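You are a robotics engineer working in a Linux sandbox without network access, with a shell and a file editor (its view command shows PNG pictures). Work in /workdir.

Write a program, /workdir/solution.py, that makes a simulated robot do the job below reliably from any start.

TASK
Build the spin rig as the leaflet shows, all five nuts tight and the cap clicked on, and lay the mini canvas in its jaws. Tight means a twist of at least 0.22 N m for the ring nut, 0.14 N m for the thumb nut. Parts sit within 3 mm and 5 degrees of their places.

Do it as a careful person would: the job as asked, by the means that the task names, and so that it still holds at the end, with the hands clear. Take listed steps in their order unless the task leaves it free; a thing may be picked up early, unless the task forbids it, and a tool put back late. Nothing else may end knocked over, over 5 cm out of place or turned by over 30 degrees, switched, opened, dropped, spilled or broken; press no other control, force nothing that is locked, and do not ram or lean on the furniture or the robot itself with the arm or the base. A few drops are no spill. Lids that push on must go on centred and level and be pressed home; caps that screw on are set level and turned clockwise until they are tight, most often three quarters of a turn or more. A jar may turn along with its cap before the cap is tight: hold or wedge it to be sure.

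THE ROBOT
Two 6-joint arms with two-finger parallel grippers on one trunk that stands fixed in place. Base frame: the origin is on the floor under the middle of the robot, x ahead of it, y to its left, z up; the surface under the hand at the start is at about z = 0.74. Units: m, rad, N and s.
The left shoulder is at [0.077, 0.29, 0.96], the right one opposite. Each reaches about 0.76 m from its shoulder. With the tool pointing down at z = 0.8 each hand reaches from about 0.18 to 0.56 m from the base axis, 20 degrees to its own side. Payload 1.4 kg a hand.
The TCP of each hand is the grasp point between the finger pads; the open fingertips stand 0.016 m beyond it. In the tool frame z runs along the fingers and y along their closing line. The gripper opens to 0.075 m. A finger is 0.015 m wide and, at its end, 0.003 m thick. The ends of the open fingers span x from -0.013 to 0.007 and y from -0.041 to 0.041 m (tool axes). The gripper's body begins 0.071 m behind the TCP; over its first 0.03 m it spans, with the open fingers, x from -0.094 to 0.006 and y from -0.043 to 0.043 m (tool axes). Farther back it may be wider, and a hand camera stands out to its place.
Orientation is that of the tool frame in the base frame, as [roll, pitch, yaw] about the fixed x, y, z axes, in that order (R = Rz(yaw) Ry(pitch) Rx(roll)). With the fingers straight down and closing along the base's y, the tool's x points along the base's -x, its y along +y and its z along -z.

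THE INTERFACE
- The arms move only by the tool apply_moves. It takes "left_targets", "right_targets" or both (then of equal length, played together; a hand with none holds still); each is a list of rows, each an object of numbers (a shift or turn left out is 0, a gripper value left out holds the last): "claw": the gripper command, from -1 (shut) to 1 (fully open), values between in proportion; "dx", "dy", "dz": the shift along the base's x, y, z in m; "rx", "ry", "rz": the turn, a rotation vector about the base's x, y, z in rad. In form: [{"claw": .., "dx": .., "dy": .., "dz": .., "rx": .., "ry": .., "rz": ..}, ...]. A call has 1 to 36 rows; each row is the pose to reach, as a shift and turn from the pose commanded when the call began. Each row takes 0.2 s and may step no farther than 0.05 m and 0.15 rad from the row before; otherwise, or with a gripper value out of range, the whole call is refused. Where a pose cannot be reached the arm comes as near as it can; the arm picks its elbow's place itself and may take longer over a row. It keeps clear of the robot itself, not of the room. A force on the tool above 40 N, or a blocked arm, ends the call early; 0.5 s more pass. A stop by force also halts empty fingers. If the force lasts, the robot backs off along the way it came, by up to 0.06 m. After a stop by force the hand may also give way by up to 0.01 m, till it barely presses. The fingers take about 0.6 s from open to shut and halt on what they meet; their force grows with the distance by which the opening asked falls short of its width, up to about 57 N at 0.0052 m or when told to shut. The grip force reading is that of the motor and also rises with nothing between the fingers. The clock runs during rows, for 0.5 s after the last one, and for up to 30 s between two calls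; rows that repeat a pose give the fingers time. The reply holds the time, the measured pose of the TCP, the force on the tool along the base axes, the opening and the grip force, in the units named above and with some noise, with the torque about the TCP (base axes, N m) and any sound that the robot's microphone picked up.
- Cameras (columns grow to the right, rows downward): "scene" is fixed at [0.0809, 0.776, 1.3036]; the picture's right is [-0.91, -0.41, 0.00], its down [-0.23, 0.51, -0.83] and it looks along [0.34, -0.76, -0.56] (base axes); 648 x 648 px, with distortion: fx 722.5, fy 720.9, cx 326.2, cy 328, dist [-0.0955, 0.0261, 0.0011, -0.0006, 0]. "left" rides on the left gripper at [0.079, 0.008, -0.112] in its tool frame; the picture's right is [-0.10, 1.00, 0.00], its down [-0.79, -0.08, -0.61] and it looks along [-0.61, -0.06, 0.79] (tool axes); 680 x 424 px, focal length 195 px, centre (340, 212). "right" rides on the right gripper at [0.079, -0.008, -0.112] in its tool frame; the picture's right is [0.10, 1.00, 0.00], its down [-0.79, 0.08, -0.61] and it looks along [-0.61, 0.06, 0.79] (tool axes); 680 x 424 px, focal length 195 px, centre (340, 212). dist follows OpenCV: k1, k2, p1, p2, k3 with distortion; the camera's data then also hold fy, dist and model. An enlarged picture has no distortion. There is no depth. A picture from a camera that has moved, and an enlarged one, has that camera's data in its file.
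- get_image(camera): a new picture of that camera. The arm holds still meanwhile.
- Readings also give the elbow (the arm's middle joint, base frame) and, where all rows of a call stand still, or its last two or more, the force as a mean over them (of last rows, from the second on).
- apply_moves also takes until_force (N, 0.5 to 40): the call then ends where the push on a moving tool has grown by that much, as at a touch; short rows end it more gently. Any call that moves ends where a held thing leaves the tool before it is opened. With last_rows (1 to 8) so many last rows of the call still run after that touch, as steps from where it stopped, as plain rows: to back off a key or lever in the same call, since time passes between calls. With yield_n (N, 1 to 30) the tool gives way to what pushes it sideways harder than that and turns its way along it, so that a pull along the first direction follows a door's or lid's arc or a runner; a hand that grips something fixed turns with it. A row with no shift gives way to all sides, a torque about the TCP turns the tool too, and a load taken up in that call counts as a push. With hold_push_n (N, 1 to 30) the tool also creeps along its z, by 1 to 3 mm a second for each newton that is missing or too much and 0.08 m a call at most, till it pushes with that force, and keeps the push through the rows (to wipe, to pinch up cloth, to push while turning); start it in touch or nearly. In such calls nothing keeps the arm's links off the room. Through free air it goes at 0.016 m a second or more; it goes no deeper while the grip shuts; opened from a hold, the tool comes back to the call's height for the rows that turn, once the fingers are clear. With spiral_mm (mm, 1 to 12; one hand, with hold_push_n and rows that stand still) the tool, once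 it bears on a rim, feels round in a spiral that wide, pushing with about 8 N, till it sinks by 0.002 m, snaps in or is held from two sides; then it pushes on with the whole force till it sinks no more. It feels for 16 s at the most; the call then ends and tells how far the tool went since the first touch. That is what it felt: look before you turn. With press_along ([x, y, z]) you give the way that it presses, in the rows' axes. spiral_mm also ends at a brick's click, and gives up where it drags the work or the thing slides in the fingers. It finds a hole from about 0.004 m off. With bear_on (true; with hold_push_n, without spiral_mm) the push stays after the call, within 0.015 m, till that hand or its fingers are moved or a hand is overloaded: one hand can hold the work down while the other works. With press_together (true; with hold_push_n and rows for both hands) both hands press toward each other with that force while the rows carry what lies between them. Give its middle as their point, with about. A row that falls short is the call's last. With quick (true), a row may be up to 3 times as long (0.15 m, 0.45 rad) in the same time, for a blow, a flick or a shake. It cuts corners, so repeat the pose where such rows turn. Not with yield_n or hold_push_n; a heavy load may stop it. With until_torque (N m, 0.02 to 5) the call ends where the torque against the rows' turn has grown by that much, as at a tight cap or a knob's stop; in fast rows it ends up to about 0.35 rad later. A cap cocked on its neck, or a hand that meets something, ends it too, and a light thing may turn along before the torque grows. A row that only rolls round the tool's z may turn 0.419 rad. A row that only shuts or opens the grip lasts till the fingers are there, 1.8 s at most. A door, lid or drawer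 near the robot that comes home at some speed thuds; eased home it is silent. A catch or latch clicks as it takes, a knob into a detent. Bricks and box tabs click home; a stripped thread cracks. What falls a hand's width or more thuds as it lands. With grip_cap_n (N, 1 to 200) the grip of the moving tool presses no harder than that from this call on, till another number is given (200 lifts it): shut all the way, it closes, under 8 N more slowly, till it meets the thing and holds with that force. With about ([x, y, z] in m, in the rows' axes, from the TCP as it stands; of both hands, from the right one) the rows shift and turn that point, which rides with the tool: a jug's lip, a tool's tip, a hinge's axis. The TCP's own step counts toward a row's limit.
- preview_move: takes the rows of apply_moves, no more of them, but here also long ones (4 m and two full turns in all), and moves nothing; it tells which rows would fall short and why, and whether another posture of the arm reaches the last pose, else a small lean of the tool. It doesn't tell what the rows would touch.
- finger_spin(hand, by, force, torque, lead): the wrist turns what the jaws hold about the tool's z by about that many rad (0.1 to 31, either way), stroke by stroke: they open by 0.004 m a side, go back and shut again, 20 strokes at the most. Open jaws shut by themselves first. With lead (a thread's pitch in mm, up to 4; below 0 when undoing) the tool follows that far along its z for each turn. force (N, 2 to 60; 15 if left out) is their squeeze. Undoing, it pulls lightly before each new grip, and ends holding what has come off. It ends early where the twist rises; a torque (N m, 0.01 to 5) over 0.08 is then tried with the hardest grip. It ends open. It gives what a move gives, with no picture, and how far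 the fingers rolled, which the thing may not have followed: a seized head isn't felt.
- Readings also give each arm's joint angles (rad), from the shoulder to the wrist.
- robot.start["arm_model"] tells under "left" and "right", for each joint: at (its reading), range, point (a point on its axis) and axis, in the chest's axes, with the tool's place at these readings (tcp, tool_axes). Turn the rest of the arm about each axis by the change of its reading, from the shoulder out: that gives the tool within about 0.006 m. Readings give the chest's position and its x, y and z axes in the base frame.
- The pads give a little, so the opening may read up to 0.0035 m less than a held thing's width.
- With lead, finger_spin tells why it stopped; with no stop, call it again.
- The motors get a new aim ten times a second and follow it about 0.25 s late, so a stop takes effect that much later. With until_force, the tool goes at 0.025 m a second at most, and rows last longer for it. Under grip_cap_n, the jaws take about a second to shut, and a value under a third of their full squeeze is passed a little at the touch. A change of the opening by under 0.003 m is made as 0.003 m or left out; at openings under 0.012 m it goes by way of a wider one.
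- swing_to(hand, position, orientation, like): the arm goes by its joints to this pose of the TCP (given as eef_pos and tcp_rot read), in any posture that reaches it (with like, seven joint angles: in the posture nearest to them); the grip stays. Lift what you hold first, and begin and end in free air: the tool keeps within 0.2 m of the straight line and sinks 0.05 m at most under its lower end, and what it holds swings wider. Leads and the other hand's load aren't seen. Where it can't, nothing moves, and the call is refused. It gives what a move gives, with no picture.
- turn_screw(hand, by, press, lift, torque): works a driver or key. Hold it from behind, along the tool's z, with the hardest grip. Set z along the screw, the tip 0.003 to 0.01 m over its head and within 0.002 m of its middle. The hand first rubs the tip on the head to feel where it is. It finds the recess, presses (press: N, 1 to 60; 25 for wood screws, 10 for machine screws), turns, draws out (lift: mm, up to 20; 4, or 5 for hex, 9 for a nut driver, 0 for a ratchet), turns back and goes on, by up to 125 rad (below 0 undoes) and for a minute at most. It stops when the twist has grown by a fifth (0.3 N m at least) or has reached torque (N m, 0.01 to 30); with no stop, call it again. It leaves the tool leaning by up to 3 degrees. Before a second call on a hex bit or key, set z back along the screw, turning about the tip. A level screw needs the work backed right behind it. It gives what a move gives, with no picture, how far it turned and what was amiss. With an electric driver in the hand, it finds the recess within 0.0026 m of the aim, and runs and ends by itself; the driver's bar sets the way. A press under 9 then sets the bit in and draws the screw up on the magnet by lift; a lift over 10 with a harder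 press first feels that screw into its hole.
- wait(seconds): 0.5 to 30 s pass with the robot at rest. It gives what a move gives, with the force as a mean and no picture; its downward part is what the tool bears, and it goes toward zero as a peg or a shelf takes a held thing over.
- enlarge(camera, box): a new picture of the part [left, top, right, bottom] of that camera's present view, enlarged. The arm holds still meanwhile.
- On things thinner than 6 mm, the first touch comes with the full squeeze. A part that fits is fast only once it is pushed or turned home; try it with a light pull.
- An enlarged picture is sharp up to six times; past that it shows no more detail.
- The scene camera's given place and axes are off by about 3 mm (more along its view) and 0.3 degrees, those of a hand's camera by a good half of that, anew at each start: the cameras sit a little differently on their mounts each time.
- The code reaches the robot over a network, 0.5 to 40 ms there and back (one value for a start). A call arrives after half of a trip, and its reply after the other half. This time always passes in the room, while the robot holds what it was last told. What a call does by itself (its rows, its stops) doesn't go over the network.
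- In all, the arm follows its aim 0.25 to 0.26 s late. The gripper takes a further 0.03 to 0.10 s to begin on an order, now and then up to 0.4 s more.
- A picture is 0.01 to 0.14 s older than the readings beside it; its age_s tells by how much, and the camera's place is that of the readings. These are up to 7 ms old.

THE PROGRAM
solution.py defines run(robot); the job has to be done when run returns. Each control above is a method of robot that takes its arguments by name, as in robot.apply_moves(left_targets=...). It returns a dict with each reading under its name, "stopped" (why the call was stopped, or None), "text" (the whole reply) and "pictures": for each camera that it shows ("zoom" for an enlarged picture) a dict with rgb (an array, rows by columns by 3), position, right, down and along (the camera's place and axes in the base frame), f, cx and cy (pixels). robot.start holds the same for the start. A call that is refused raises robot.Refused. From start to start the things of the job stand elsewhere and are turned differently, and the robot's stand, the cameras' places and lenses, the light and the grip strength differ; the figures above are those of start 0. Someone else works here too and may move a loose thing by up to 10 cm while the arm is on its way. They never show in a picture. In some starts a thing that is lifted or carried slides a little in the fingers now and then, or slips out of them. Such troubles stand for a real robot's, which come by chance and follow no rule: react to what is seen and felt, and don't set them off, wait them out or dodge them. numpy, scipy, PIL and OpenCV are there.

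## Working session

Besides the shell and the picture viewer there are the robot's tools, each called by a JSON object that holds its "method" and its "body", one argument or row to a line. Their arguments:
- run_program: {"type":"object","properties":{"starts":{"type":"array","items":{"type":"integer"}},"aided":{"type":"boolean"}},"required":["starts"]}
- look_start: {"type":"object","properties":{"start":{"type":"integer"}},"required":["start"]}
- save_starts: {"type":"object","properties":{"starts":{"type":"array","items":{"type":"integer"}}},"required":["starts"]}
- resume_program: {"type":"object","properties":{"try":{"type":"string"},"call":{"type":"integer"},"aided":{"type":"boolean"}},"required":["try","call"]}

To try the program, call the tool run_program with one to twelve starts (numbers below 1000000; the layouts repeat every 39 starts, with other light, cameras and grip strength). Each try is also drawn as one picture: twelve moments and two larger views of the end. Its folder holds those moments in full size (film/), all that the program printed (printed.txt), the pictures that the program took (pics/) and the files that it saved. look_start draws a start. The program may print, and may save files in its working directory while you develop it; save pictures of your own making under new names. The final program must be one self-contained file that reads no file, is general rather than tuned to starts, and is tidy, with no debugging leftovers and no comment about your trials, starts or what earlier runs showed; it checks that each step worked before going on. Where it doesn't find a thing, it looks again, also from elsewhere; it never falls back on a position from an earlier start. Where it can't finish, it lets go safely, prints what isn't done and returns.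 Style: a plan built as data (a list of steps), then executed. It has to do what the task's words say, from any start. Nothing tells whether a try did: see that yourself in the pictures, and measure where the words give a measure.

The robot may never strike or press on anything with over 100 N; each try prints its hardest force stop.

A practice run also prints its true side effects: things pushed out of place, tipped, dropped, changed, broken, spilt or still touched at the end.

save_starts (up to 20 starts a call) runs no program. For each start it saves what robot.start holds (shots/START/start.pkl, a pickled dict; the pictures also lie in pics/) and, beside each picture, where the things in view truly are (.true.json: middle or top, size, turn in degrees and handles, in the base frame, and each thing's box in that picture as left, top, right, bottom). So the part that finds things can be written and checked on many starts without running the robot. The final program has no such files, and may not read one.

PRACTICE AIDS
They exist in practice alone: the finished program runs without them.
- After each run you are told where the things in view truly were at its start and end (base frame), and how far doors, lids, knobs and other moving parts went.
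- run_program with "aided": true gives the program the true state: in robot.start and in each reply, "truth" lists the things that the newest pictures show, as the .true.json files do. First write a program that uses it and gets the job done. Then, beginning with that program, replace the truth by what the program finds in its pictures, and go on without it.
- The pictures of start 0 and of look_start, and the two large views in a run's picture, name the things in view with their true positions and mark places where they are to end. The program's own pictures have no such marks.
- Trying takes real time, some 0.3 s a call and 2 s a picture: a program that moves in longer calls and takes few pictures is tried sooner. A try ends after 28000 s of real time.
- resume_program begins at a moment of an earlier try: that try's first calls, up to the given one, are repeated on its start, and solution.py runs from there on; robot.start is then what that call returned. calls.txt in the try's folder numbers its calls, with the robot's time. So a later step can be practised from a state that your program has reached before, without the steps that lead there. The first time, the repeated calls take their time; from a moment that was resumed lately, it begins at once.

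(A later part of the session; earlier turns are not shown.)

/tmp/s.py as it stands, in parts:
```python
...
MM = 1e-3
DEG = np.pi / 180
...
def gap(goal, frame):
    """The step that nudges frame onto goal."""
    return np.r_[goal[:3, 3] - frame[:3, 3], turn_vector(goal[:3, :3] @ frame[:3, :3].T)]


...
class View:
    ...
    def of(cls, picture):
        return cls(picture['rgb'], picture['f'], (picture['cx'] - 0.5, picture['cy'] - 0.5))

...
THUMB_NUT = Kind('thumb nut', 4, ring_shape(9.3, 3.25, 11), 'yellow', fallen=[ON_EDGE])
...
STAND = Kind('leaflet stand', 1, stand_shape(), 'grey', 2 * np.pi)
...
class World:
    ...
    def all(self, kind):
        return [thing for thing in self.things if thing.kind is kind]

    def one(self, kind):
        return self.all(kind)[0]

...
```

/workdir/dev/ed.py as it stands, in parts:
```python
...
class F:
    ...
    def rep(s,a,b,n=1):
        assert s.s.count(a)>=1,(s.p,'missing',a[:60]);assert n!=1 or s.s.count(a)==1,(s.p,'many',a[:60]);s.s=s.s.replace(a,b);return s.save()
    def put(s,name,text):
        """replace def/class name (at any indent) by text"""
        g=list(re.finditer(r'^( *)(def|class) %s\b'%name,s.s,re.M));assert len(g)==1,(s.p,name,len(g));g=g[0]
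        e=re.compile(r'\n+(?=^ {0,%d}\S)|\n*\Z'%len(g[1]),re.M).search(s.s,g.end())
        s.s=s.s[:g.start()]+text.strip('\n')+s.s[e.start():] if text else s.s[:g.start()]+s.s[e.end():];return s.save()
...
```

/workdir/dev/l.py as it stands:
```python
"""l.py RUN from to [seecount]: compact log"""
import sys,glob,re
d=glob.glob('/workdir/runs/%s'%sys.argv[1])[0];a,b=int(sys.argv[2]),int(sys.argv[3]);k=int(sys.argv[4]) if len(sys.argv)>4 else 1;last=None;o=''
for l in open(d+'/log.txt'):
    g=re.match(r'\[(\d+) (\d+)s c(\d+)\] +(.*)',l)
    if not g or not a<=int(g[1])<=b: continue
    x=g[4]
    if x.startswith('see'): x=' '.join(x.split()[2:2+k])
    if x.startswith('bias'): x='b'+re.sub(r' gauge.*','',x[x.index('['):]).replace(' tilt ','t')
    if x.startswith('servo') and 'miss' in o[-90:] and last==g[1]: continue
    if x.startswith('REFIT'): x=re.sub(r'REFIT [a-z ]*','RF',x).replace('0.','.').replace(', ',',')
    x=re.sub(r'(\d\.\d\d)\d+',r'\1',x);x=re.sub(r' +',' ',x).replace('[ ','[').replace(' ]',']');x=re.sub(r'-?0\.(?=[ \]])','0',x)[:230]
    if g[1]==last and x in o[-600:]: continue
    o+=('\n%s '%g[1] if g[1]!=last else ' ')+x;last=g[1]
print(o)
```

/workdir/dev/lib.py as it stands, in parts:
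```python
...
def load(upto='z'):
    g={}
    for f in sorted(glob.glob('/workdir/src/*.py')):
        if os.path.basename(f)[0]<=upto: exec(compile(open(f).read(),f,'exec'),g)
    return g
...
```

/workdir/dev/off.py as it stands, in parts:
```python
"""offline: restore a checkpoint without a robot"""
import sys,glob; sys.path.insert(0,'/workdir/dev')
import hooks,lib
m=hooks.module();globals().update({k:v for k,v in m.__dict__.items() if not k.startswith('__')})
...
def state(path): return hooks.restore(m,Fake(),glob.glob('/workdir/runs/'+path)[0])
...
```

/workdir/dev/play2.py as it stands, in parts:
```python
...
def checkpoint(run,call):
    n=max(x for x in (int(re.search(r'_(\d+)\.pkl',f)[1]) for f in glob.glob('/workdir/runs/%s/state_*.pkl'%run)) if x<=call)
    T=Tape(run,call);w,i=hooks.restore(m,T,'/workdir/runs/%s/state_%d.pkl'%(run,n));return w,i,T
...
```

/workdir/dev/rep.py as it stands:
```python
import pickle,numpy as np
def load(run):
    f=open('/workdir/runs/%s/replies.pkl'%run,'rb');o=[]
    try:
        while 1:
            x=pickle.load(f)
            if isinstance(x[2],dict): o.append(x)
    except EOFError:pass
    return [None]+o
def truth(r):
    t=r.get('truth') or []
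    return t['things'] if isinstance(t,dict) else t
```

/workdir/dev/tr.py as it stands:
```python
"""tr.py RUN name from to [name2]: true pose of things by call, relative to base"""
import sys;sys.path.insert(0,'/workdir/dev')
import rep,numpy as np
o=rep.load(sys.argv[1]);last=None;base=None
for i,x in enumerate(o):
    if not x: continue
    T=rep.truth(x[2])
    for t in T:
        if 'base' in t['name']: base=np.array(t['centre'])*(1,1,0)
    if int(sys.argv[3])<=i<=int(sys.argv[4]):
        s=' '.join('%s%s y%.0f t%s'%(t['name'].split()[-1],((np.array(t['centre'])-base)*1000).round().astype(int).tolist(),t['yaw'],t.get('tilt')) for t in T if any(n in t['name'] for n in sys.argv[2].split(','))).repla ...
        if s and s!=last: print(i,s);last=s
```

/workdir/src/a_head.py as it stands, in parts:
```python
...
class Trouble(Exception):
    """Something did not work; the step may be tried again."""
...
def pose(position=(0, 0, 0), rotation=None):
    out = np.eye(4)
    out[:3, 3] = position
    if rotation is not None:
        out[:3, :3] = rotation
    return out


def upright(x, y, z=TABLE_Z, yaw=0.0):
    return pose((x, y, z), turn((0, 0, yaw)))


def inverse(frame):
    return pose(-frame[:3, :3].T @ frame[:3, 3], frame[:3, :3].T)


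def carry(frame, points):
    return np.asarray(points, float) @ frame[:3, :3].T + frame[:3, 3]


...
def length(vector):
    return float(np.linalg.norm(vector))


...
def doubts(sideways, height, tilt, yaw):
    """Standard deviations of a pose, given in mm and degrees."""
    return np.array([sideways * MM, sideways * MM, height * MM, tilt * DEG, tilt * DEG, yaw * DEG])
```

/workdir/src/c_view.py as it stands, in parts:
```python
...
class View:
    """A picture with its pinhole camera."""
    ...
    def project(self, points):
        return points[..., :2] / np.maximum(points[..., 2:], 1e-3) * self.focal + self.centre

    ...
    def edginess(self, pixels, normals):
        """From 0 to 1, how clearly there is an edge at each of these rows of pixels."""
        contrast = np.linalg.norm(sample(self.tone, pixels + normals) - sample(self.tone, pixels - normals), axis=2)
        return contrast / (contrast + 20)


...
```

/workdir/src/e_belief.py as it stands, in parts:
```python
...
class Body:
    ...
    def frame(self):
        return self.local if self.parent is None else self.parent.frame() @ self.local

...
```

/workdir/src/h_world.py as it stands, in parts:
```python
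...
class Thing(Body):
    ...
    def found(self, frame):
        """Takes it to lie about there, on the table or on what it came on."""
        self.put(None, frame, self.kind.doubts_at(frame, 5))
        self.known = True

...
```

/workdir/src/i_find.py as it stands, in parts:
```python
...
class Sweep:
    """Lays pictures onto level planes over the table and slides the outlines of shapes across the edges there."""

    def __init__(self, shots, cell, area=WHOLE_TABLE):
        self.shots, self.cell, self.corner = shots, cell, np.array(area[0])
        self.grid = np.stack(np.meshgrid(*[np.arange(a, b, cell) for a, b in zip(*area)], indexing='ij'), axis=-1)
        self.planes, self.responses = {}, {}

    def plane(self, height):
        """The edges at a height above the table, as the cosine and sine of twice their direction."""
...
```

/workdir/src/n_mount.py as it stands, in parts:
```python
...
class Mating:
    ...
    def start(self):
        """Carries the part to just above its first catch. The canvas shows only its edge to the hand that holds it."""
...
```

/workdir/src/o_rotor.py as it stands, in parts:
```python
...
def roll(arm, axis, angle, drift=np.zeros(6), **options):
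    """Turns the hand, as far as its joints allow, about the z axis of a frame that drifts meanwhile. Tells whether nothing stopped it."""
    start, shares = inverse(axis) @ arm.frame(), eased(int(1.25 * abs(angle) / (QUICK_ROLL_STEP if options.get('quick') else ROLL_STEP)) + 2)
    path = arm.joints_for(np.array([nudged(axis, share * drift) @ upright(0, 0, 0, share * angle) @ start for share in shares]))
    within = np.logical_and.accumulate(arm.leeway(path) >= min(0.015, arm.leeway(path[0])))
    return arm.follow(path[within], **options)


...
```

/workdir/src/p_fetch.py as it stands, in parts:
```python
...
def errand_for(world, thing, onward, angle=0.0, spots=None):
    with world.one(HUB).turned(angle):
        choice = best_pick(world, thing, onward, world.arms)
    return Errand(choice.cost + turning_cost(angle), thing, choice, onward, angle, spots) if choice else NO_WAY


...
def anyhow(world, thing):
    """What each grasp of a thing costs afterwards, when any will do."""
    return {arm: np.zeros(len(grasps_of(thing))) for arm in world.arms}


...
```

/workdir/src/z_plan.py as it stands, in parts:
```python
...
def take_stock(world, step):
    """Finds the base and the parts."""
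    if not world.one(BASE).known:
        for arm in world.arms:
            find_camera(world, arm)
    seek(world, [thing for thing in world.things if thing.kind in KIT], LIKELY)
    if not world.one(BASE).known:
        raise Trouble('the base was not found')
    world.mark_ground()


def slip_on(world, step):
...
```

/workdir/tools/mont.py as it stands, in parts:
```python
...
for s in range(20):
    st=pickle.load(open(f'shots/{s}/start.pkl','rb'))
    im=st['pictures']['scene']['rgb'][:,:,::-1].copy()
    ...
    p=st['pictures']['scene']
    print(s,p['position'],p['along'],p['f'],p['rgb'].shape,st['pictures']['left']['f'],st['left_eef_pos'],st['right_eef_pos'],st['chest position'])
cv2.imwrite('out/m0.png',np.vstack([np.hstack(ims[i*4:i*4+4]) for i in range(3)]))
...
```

View /workdir/out/a.png

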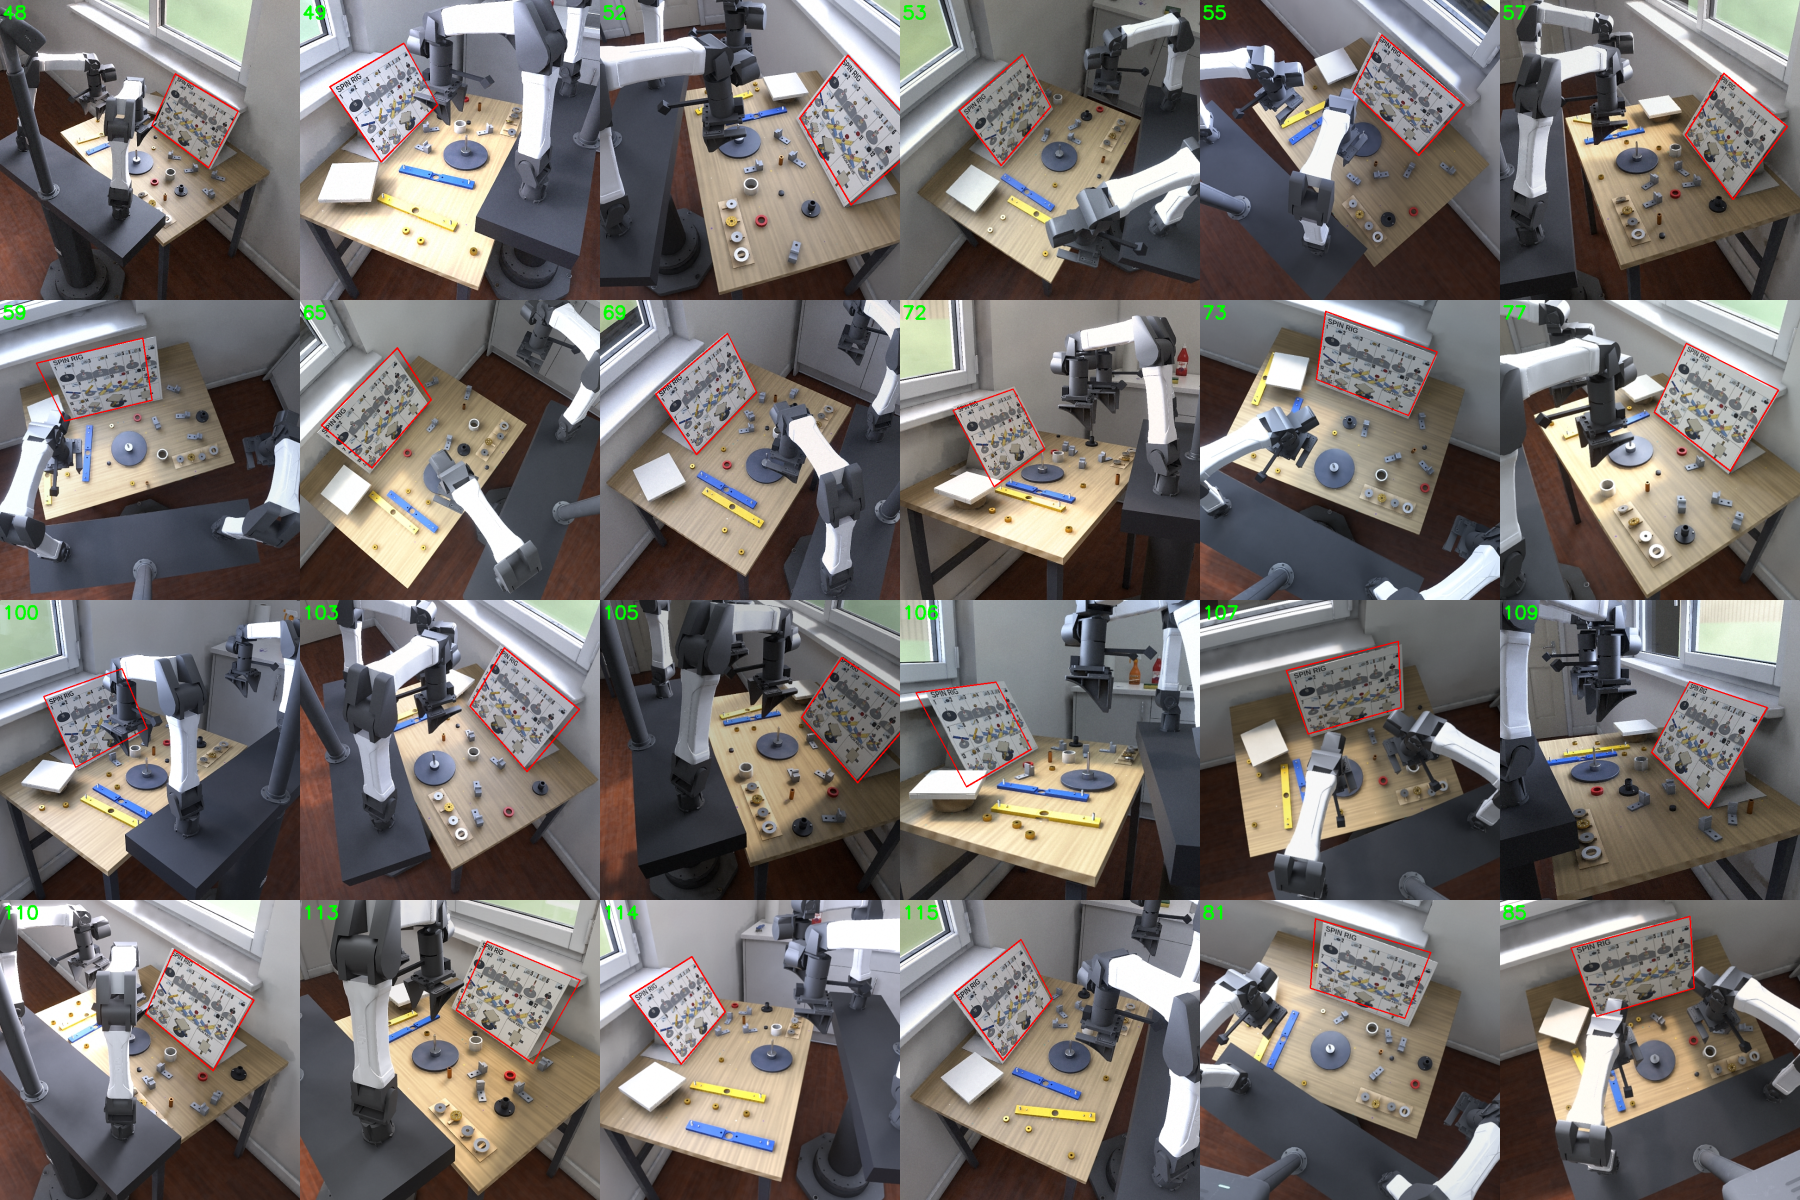

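```bash
cd /workdir; cat dev/ed.py | head -20; cat >> src/i_find.py <<'E'


def correct_stand(world):
    """Checks the leaflet stand against the fixed camera, which is less exact than those of the hands but has all of it in view."""
    stand, picture = world.one(STAND), world.robot.start['pictures']['scene']
    lens, square = (np.array([(picture['f'], 0, picture['cx']), (0, focal, picture['cy']), (0, 0, 1)])
                    for focal in (picture.get('fy', picture['f']), picture['f']))
    view = View.of(dict(picture, rgb=cv2.undistort(picture['rgb'], lens, np.float64(picture.get('dist', [0] * 5)), None, square))).halved
    back = inverse(pose(picture['position'], np.column_stack([picture[axis] for axis in ('right', 'down', 'along')])))
    rim = np.vstack([np.linspace(a, b, 32)[1:-1] for a, b in zip(LEAFLET, np.roll(LEAFLET, 1, axis=0))])
    frames = stand.frame() @ np.array([upright(x * MM, y * MM, 0, yaw * DEG)
                                       for x in range(-33, 34, 3) for y in range(-78, 79, 3) for yaw in np.arange(-4, 4.1, 0.5)])
    seen = np.einsum('nij,pj->npi', (back @ frames)[:, :3], np.c_[rim, np.ones(len(rim))])
    pixels = view.project(seen).reshape(len(frames), len(LEAFLET), -1, 2)
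    normals = np.gradient(pixels, axis=2)[..., ::-1] * (1, -1)
    normals /= np.linalg.norm(normals, axis=3, keepdims=True)
    best = frames[view.edginess(pixels.reshape(len(frames), -1, 2), normals.reshape(len(frames), -1, 2)).sum(axis=1).argmax()]
    LOG('stand', gap(best, stand.frame()) * ([1000] * 3 + [57.3] * 3))
    if length(best[:3, 3] - stand.frame()[:3, 3]) > 0.013:
        stand.found(best)
E
python - <<'E'
import sys; sys.path.insert(0,'/workdir/dev')
from ed import F
F('i_find').rep("ASKEW = doubts(5, 4, 8, 4)\n","ASKEW = doubts(5, 4, 8, 4)\nLEAFLET = np.array([(0, -210, 0), (0, 210, 0), (150, 210, 260), (150, -210, 260)]) * MM\n")
E
cat > /tmp/a.py <<'E'
import sys,pickle,glob; sys.path.insert(0,'/workdir/dev')
from off import *
ims=[]
for d in sorted(glob.glob('/workdir/runs/06[24]_start*')):
    fs=sorted(glob.glob(d+'/state_*.pkl'),key=lambda f:int(f.split('_')[-1][:-4]))
    w,i=state(fs[1][14:]);s=w.one(STAND)
    st=pickle.load(open(d+'/start.pkl','rb'));p=st['pictures']['scene'];im=p['rgb'][:,:,::-1].copy();w.robot.start=st
    m.LOG=lambda *a:print(d[23:],np.round(a[1][[0,1,5]]),end='; ');correct_stand(w)
    R=np.array([p['right'],p['down'],p['along']]);P=(carry(s.frame(),LEAFLET)-p['position'])@R.T
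    K=np.array([[p['f'],0,p['cx']],[0,p.get('fy',p['f']),p['cy']],[0,0,1]])
    px=cv2.projectPoints(P,np.zeros(3),np.zeros(3),K,np.array(p.get('dist',[0]*5),float))[0].astype(np.int32)
    cv2.polylines(im,[px],True,(0,0,255),1);c=np.clip(px[:,0].mean(0).astype(int)-160,0,328);im=im[c[1]:c[1]+320,c[0]:c[0]+320].copy()
    cv2.putText(im,d[23:],(5,30),0,1,(0,255,0),2);ims.append(cv2.resize(im,(260,260),interpolation=cv2.INTER_AREA))
    if d.endswith('t81'):
        t=w.all(THUMB_NUT)[3]
        for c in (1,.45,.2):
            for a in w.arms: a.caution=c
            print('cost',errand_for(w,t,anyhow(w,t)).cost)
cv2.imwrite('/workdir/out/a.png',np.vstack([np.hstack(ims[i:i+6]) for i in range(0,24,6)]))
E
time python /tmp/a.py
```

```text
"""tiny editing helper"""
import re
class F:
    def __init__(s,n): s.p='/workdir/src/%s.py'%n if '/' not in n else '/workdir/'+n;s.s=open(s.p).read()
    def rep(s,a,b,n=1):
        assert s.s.count(a)>=1,(s.p,'missing',a[:60]);assert n!=1 or s.s.count(a)==1,(s.p,'many',a[:60]);s.s=s.s.replace(a,b);return s.save()
    def put(s,name,text):
        """replace def/class name (at any indent) by text"""
        g=list(re.finditer(r'^( *)(def|class) %s\b'%name,s.s,re.M));assert len(g)==1,(s.p,name,len(g));g=g[0]
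        e=re.compile(r'\n+(?=^ {0,%d}\S)|\n*\Z'%len(g[1]),re.M).search(s.s,g.end())
        s.s=s.s[:g.start()]+text.strip('\n')+s.s[e.start():] if text else s.s[:g.start()]+s.s[e.end():];return s.save()
    def before(s,name,text):
        g=re.search(r'^( *)(@\w+.*\n *)?(def|class) %s\b'%name,s.s,re.M);s.s=s.s[:g.start()]+text.strip('\n')+('\n\n' if g[1] else '\n\n\n')+s.s[g.start():];return s.save()
    def save(s): open(s.p,'w').write(s.s);return s
48 [ -6. -14.   0.]; 49 [-6.  3.  1.]; 52 [-18.  -1.  -2.]; 53 [-10.  12.  -2.]; 55 [ 1. 12.  2.]; 57 [-4.  9.  3.]; 59 [  3. -48.  -1.]; 65 [ 2. 27.  1.]; 69 [ 5. -4.  0.]; 72 [ 14. -32.  -2.]; 73 [-15.  -4.  -1.]; 77 [-8. -7. -1.]; 100 [-18.   8.   2.]; 103 [-6. 17.  2.]; 105 [15. 18.  2.]; 106 [-20. -20.  -2.]; 107 [-15.  -5.  -1.]; 109 [-0. -3.  0.]; 110 [4. 9. 3.]; 113 [-4. 27.  0.]; 114 [-5.  4.  0.]; 115 [-4. 22.  1.]; 81 [-12. -28.  -3.]; cost 1.3108554237023418
cost 1.2539639026926577
cost 1.0121724172459838
85 [ 3. -0. -1.]; 
real	0m14.986s
user	0m13.244s
sys	0m1.395s
```

View /workdir/out/a.png

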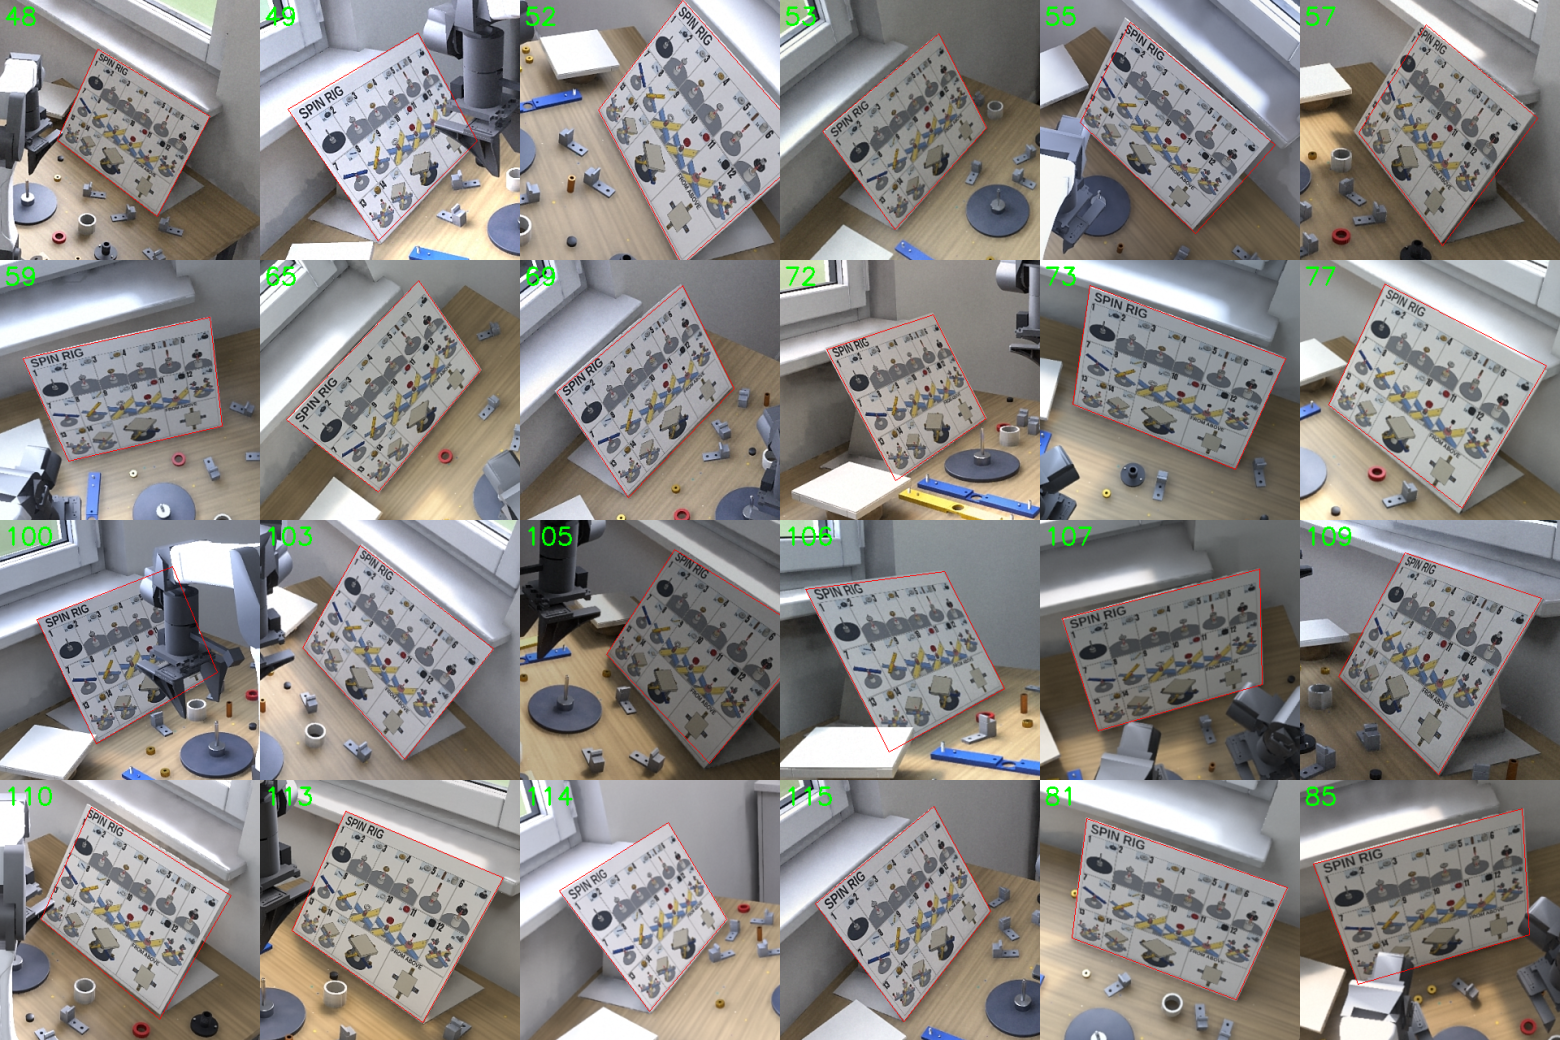

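```bash
cd /workdir; python - <<'E'
import sys; sys.path.insert(0,'/workdir/dev')
from ed import F
F('i_find').put('correct_stand','''
def scene_view(picture):
    """The fixed camera's picture without its distortion, and the pose of that camera."""
    lens, square = (np.array([(picture['f'], 0, picture['cx']), (0, focal, picture['cy']), (0, 0, 1)])
                    for focal in (picture.get('fy', picture['f']), picture['f']))
    rgb = cv2.undistort(np.ascontiguousarray(picture['rgb']), lens, np.float64(picture.get('dist', [0] * 5)), None, square)
    return View.of(dict(picture, rgb=rgb)), pose(picture['position'], np.column_stack([picture[axis] for axis in ('right', 'down', 'along')]))


def correct_stand(world):
    """Shifts the leaflet stand to where the fixed camera, which has all of it in view, shows it, if that is plainly elsewhere."""
    stand, (view, camera) = world.one(STAND), scene_view(world.robot.start['pictures']['scene'])
    rim = np.vstack([np.linspace(a, b, 32)[1:-1] for a, b in zip(LEAFLET, np.roll(LEAFLET, 1, axis=0))])
    frames = stand.frame() @ np.array([upright(x * MM, y * MM, 0, yaw * DEG)
                                       for x in range(-33, 34, 3) for y in range(-78, 79, 3) for yaw in np.arange(-4, 4.1, 0.5)])
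    pixels = view.project(np.einsum('nij,pj->npi', (inverse(camera) @ frames)[:, :3], np.c_[rim, np.ones(len(rim))]))
    ways = np.gradient(pixels.reshape(len(frames), len(LEAFLET), -1, 2), axis=2).reshape(pixels.shape)
    best = view.edginess(pixels, ways[..., ::-1] * (1, -1) / np.linalg.norm(ways, axis=2, keepdims=True)).sum(axis=1).argmax()
    off = np.linalg.norm(pixels[best] - view.project(carry(inverse(camera) @ stand.frame(), rim)), axis=1).mean() / view.focal
    LOG('stand', gap(frames[best], stand.frame()) * ([1000] * 3 + [57.3] * 3), off / DEG)
    if off > 0.9 * DEG:
        stand.found(frames[best])
''')
F('z_plan').rep("""        raise Trouble('the base was not found')
""","""        raise Trouble('the base was not found')
    if world.one(STAND).known:
        correct_stand(world)
""")
E
sed -i "s/np.round(a\[1\]\[\[0,1,5\]\]),/np.round(a[1][[0,1,5]]),round(a[2],2),/" /tmp/a.py; python /tmp/a.py; python - <<'E'
import pickle,glob
print({(tuple(sorted(p)),p.get('model'),len(p.get('dist',[])),p['rgb'].shape,str(p['rgb'].dtype)) for p in (pickle.load(open(f,'rb'))['pictures']['scene'] for f in glob.glob('/workdir/shots/*/start.pkl')+glob.glob('/workdir/runs/06[0-4]*/start.pkl'))})
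E
```

```text
48 [ -2. -12.  -1.] 0.35; 49 [-6.  3.  1.] 0.24; 52 [-20.  -5.  -1.] 1.15; 53 [-10.  12.  -2.] 0.53; 55 [ 1. 12.  2.] 0.74; 57 [-4.  9.  2.] 0.46; 59 [  3. -48.  -1.] 2.68; 65 [ 2. 27.  1.] 1.49; 69 [ 5. -4.  1.] 0.2; 72 [ 12. -29.  -2.] 0.44; 73 [-15.  -7.   0.] 0.75; 77 [-8. -7. -1.] 0.36; 100 [-21.   8.   1.] 0.46; 103 [-9. 17.  2.] 1.11; 105 [ 6. 12.  1.] 0.47; 106 [ -1. -49.  -4.] 1.4; 107 [-16.  -8.   1.] 0.86; 109 [-0. -3.  0.] 0.11; 110 [7. 8. 3.] 0.46; 113 [-4. 27.  0.] 1.41; 114 [-5.  7.  0.] 0.23; 115 [-1. 18.  1.] 0.78; 81 [-15. -28.  -3.] 1.85; cost 1.294185214119599
cost 1.1301932998469408
cost 1.0121724172459838
85 [-0. -3.  0.] 0.16; {(('age_s', 'along', 'cx', 'cy', 'dist', 'down', 'f', 'fy', 'model', 'position', 'rgb', 'right'), 'radial', 5, (648, 648, 3), 'uint8')}
```

```bash
cd /workdir; python dev/l.py 064_start110 622 665 | cut -c1-330; python dev/tr.py 064_start110 'jaw' 622 665 | cut -c1-200
```

```text
623 jaw:0.83/219:0.8 servo [0.5 -0.3 0.3] tilt 0.2
624 shut 21.5 of 22.0
626 jaw:0.74/160:0.2 kept jaw [0.74, 0.64, 0.59, 0.35, 0.43, 0.3, 0.46, 0.4, 0.58, 0.34] [-0.2 0 -0.1 0.1 -0.3 0.2] in hand [-0.6 0 -0.3 0.1 -0.2 0.2] place cost 0.40
629 bar:0.96/263:1.3
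630 jaw:0.60/124:0.5 kept jaw [0.6, 0.67, 0.67, 0.68, 0.49, 0.36, 0.69, 0.48, 0.69, 0.32] [0.2 0 -0.2 -0.2 0.4 0] miss [-3.3 1.8 27.3 -0.4 0.3 0.7] b[-0.5 -2.1 0.3]t1
632 jaw:0.66/116:1.0 RF[.66,.65,.69,.69,.48,.38,.68,.5,.82,.51] [34. -.2 -2.7 -.1 93.2 .7] miss [-34.5 5.7 10.1 23.7 89.6 -1.5] TROUBLE EXC Trouble('the jaw has turned in the fingers') @ slip_on:17 start:164 centre:73 servo:71 obs2:67 observe:67
634 jaw:0.46/327:0.8 RF[.46,.49,.4,.47,.46,.55,.37,.55,.57,.75] [-35.9 . 3.7 . -65.4 -.7] place cost inf TROUBLE EXC NoRoom('the jaw cannot be fitted as it is held') @ slip_on:15 best_mating:194 set down [470 -345. 740] 0.64 1.66e-14
636 bar:0.88/164:1.1
637 jaw:0.57/134:0.5 RF[.57,.7,.55,.81,.62,.44,.63,.52,.6,.38] [1.9 -. .8 .4 -25.6 -.1] TROUBLE EXC Trouble('the jaw has turned in the fingers') @ free_hands:126 set_down:119
638 jaw:0.77/156:0.1 place cost 0.30
640 bar:0.96/223:1.7
641 jaw:0.64/121:0.4 kept jaw [0.64, 0.64, 0.66, 0.64, 0.46, 0.3, 0.56, 0.51, 0.62, 0.43] [0.2 0 -0.2 -0.2 0.4 0] miss [-0.5 -0.3 31.7 0.3 -0.1 0.1] b[1.5 -2.2 -0.9]t3
643 jaw:0.61/115:0.4 kept jaw [0.61, 0.66, 0.64, 0.66, 0.44, 0.51, 0.7, 0.4, 0.56, 0.5] [0.3 0 -0.2 -0.2 0.2 0] miss [-1. -0.4 22. 0.1 -1.1 -0.2] b[1.4 -2.5 -1.8]t3
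645 jaw:0.68/115:0.1 kept jaw [0.68, 0.69, 0.65, 0.67, 0.52, 0.47, 0.69, 0.36, 0.69, 0.32] [0.1 0 0 -0.1 0.1 0.1] miss [-3. -0.7 16.1 0 0.2 0] b[0.6 -2.5 -1.5]t2
647 jaw:0.65/121:0.3 kept jaw [0.65, 0.66, 0.61, 0.7, 0.54, 0.48, 0.7, 0.43, 0.78, 0.47] [0.1 0 -0.2 0.2 -0.1 0.1] miss [-3.1 -1.3 16.8 -0.3 0.7 0] b[0.5 -1.9 -1.3]t2
649 jaw:0.64/122:0.3 kept jaw [0.64, 0.71, 0.64, 0.68, 0.54, 0.39, 0.67, 0.59, 0.62, 0.64] [0.1 0 -0.1 0.1 0 0.1] miss [2.1 2.4 28.1 0.7 -0.7 0.3] b[0.1 -2.9 -0.8]t3
651 jaw:0.69/116:0.1 kept jaw [0.69, 0.7, 0.73, 0.71, 0.45, 0.45, 0.52, 0.53, 0.56, 0.43] [0 0 0 0 0 -0.1] miss [-4.3 -4. 16.8 -0.8 0.5 0.2] b[0.1 -2.6 -0.5]t2
653 jaw:0.63/116:0.0 RF[.63,.65,.7,.63,.53,.39,.59,.59,.83,.44] [35.4 -.7 -7.7 .9 93.3 2.1] miss [-36.7 6.7 11.2 23.9 90.6 -2.7] TROUBLE EXC Trouble('the jaw has turned in the fingers') @ slip_on:17 start:164 centre:73 servo:71 obs2:67 observe:67
654 set down [470 -345. 766.2] 7.70 55.33
656 bar:0.83/139:1.2
657 jaw:0.37/345:0.2 RF[.37,.37,.37,.61,.53,.58,.38,.53,.39,.76] [-35.9 . 8.5 .6 -93.4 -1.7] TROUBLE EXC Trouble('the jaw has turned in the fingers') @ free_hands:126 set_down:119
658 jaw:0.74/166:0.1 kept jaw [0.74, 0.76, 0.57, 0.68, 0.51, 0.37, 0.61, 0.31, 0.48, 0.35] [0 0 0 0.1 0 -0.1] place cost 0.28
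660 bar:0.96/203:0.5
661 jaw:0.71/129:0.3 kept jaw [0.71, 0.72, 0.73, 0.52, 0.55, 0.32, 0.53, 0.36, 0.61, 0.64] [0.1 0 -0.1 0 0.2 -0.1] miss [1. 0.3 32.9 0.1 0 -0.1] b[1.1 -2.3 -0.8]t3
663 jaw:0.67/123:0.4 kept jaw [0.68, 0.72, 0.71, 0.7, 0.52, 0.3, 0.57, 0.26, 0.72, 0.45] [0.2 0 -0.2 0 0.1 0] miss [1. -0.1 21. -0.1 -0.4 0.2] b[1.1 -2.7 -1.1]t3
664 sank 12.4 [-0.7 -0.6 8.7 -0.4 0.3 0]
665 jaw:0.71/123:0.2 kept jaw [0.71, 0.72, 0.73, 0.74, 0.46, 0.54, 0.7, 0.48, 0.71, 0.37] [0.2 0 0 -0.2 0.2 0] miss [-0.9 -0.9 9. -0.6 0.3 -0.2] b[0.5 -3.1 -0.7]t2
622 jaw[-18,-91,824] y-102 t0 jaw[21,90,824] y78 t0 jaw[-88,21,824] y167 t0 jaw[21,-419,760] y14 t0
624 jaw[-18,-91,824] y-102 t0 jaw[21,90,824] y78 t0 jaw[-88,21,824] y167 t0 jaw[22,-418,760] y14 t0
625 jaw[-18,-91,824] y-102 t0 jaw[21,90,824] y78 t0 jaw[-88,21,824] y167 t0 jaw[21,-418,808] y14 t0
628 jaw[-18,-91,824] y-102 t0 jaw[21,90,824] y78 t0 jaw[-88,21,824] y167 t0 jaw[88,-21,851] y-13 t1
629 jaw[-18,-91,824] y-102 t0 jaw[21,90,824] y78 t0 jaw[-88,21,824] y167 t0 jaw[88,-20,851] y-13 t1
631 jaw[-20,-91,824] y-103 t0 jaw[21,90,824] y78 t0 jaw[-88,22,825] y166 t0 jaw[89,-25,841] y-14 t1
633 jaw[-20,-91,824] y-103 t0 jaw[21,90,824] y78 t0 jaw[-88,22,824] y166 t0 jaw[89,-26,883] y-14 t1
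635 jaw[-20,-91,824] y-103 t0 jaw[21,90,824] y78 t0 jaw[-88,22,824] y166 t0 jaw[61,-390,797] y31 t28
637 jaw[-20,-91,824] y-103 t0 jaw[21,90,824] y78 t0 jaw[-88,22,824] y166 t0 jaw[62,-390,797] y31 t28
639 jaw[-20,-91,824] y-103 t0 jaw[21,90,824] y78 t0 jaw[-88,22,824] y166 t0 jaw[88,-23,857] y-14 t3
642 jaw[-20,-91,824] y-103 t0 jaw[21,90,824] y78 t0 jaw[-88,22,824] y166 t0 jaw[88,-23,846] y-14 t3
644 jaw[-20,-91,824] y-103 t0 jaw[21,90,824] y78 t0 jaw[-88,22,824] y166 t0 jaw[87,-23,840] y-14 t2
646 jaw[-20,-91,824] y-103 t0 jaw[21,90,824] y78 t0 jaw[-88,22,824] y166 t0 jaw[87,-24,841] y-14 t2
648 jaw[-20,-91,824] y-103 t0 jaw[21,90,824] y78 t0 jaw[-88,22,824] y166 t0 jaw[92,-20,852] y-13 t3
650 jaw[-20,-91,824] y-103 t0 jaw[21,90,824] y78 t0 jaw[-88,22,824] y166 t0 jaw[86,-26,840] y-13 t2
652 jaw[-20,-91,824] y-103 t0 jaw[21,90,824] y78 t0 jaw[-88,22,824] y166 t0 jaw[88,-24,842] y-14 t2
654 jaw[-20,-91,824] y-103 t0 jaw[21,90,824] y78 t0 jaw[-88,22,824] y166 t0 jaw[87,-25,880] y-14 t2
655 jaw[-20,-91,824] y-103 t0 jaw[21,90,824] y78 t0 jaw[-88,22,824] y166 t0 jaw[79,-376,847] y35 t41
659 jaw[-20,-91,824] y-103 t0 jaw[21,90,824] y78 t0 jaw[-88,22,824] y166 t0 jaw[90,-22,858] y-13 t3
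662 jaw[-20,-91,824] y-103 t0 jaw[21,90,824] y78 t0 jaw[-88,22,824] y166 t0 jaw[90,-22,846] y-12 t3
664 jaw[-20,-91,824] y-103 t0 jaw[20,90,824] y78 t0 jaw[-89,22,824] y166 t0 jaw[89,-22,833] y-13 t2
```

```bash
cd /workdir; python - <<'E'
import re,glob
import numpy as np
o=[]
for f in sorted(glob.glob('/workdir/runs/0[56]*/log.txt')):
    if int(f.split('/')[-2][:3])<56: continue
    for l in open(f):
        g=re.search(r'^\D*(\d+).*REFIT ([a-z ]+) \[([^\]]*)\] \[([^\]]*)\]',l)
        if g:
            t=[float(x) for x in g[3].split(',')];d=np.array([float(x) for x in g[4].split()])
            if np.linalg.norm(d[:3])>3 or np.linalg.norm(d[3:5])>4: o.append((t[0],'%s:%s %s %.2f>%.2f n%d %.0fmm %.0fd'%(f.split('/')[-2].replace('_start','_'),g[1],g[2].split()[-1],t[0],max(t),len(t),np.linalg.norm(d[:3]),np.linalg.norm(d[3:5]))))
print(len(o));print(' | '.join(s for t,s in sorted(o) if t>=.42))
E
```

```text
102
062_53:377 washer 0.43>0.97 n2 3mm 7d | 064_107:575 jaw 0.43>0.90 n2 6mm 2d | 059_11:396 bar 0.45>1.00 n2 4mm 5d | 062_53:312 bar 0.45>0.92 n2 8mm 9d | 059_19:1377 canvas 0.46>0.91 n2 8mm 0d | 064_110:634 jaw 0.46>0.75 n10 36mm 65d | 064_85:313 bar 0.47>1.00 n2 6mm 5d | 064_100:310 bar 0.48>1.00 n2 5mm 5d | 064_85:65 washer 0.48>0.73 n14 7mm 0d | 063_63:329 bar 0.51>0.99 n2 8mm 7d | 064_106:1458 canvas 0.52>1.00 n2 4mm 3d | 062_65:393 washer 0.53>1.00 n2 1mm 18d | 062_59:1583 canvas 0.54>0.99 n4 31mm 31d | 056_1:59 washer 0.55>0.68 n9 6mm 42d | 056_5:521 cap 0.55>0.95 n3 15mm 46d | 056_2:645 cap 0.56>0.89 n9 13mm 88d | 063_61:360 bar 0.56>1.00 n2 5mm 5d | 062_55:340 bar 0.57>0.87 n10 6mm 1d | 062_59:1163 nut 0.57>0.95 n2 5mm 11d | 064_110:637 jaw 0.57>0.81 n10 2mm 26d | 064_113:339 bar 0.59>0.98 n2 4mm 3d | 062_59:1517 canvas 0.60>0.89 n2 11mm 0d | 062_65:344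 bar 0.60>0.96 n2 3mm 3d | 056_2:667 cap 0.61>0.77 n9 2mm 8d | 062_57:63 cage 0.61>0.94 n3 3mm 19d | 056_8:548 cap 0.62>0.83 n9 8mm 14d | 064_105:143 bush 0.62>0.99 n2 8mm 1d | 064_105:303 bar 0.62>0.95 n2 4mm 4d | 062_65:1367 canvas 0.63>1.00 n2 6mm 0d | 062_65:305 bar 0.63>0.93 n2 4mm 3d | 064_110:653 jaw 0.63>0.83 n10 36mm 93d | 056_6:625 cap 0.64>0.83 n9 3mm 18d | 056_2:541 cap 0.65>0.71 n9 4mm 3d | 062_48:615 jaw 0.65>0.82 n10 3mm 4d | 056_8:691 cap 0.66>0.83 n9 7mm 47d | 062_49:1683 nut 0.66>0.86 n11 7mm 18d | 064_110:632 jaw 0.66>0.82 n10 34mm 93d | 056_8:551 cap 0.67>0.95 n3 8mm 2d | 062_69:1330 canvas 0.68>1.00 n2 8mm 0d | 063_63:335 bar 0.68>0.96 n2 7mm 4d | 056_2:557 cap 0.69>0.80 n9 3mm 15d | 056_4:576 cap 0.69>0.97 n3 4mm 19d | 056_5:535 cap 0.69>0.69 n1 4mm 0d | 062_59:1146 nut 0.69>0.92 n3 7mm 11d | 063_73:305 bar 0.69>0.88 n2 4mm 0d | 056_4:522 cap 0.70>1.00 n3 11mm 35d | 056_5:492 cap 0.70>1.00 n3 3mm 7d | 062_69:859 nut 0.70>0.91 n2 1mm 5d | 056_6:613 cap 0.71>0.88 n9 5mm 64d | 056_8:507 cap 0.71>0.71 n1 7mm 0d | 062_69:1354 canvas 0.71>0.95 n2 3mm 1d | 062_73:1561 canvas 0.71>0.85 n10 53mm 28d | 064_103:393 cage 0.71>0.86 n10 2mm 28d | 056_4:574 cap 0.72>0.90 n9 5mm 12d | 062_48:991 nut 0.72>0.86 n11 8mm 17d | 062_49:1040 nut 0.72>0.93 n3 3mm 4d | 062_52:295 bar 0.72>0.98 n2 5mm 2d | 056_2:537 cap 0.73>0.73 n9 1mm 10d | 056_4:560 cap 0.73>0.88 n9 4mm 2d | 056_5:477 cap 0.73>0.77 n9 4mm 6d | 056_6:609 cap 0.73>0.78 n9 4mm 7d | 059_19:1382 canvas 0.73>0.96 n2 6mm 0d | 062_49:1194 nut 0.73>0.94 n2 3mm 1d | 064_103:76 washer 0.73>0.86 n14 6mm 1d | 056_2:658 cap 0.74>0.80 n9 1mm 5d | 056_6:621 cap 0.74>0.90 n9 4mm 46d | 059_9:36 washer 0.74>0.95 n3 2mm 14d | 064_115:61 washer 0.74>0.91 n4 10mm 1d | 062_49:1492 nut 0.75>0.92 n2 6mm 1d | 062_73:1583 canvas 0.76>0.89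 n10 55mm 33d | 056_2:569 cap 0.77>0.92 n3 6mm 25d | 056_2:660 cap 0.78>0.92 n2 2mm 6d | 064_81:382 bar 0.78>0.98 n2 3mm 7d | 056_7:155 washer 0.81>0.81 n11 4mm 0d | 056_8:579 cap 0.84>1.00 n2 2mm 6d | 056_2:664 cap 0.86>0.86 n9 3mm 11d | 056_4:555 cap 0.90>0.90 n9 4mm 2d | 056_5:1941 nut 0.93>0.93 n1 4mm 2d | 056_2:649 cap 0.96>0.96 n1 8mm 2d | 056_4:500 cap 0.96>0.96 n1 7mm 5d | 056_4:527 cap 0.96>0.96 n1 9mm 1d | 056_3:430 nut 0.97>0.97 n1 8mm 0d | 056_5:296 bar 0.97>0.97 n1 3mm 3d | 056_1:61 washer 0.98>0.98 n1 5mm 41d
```

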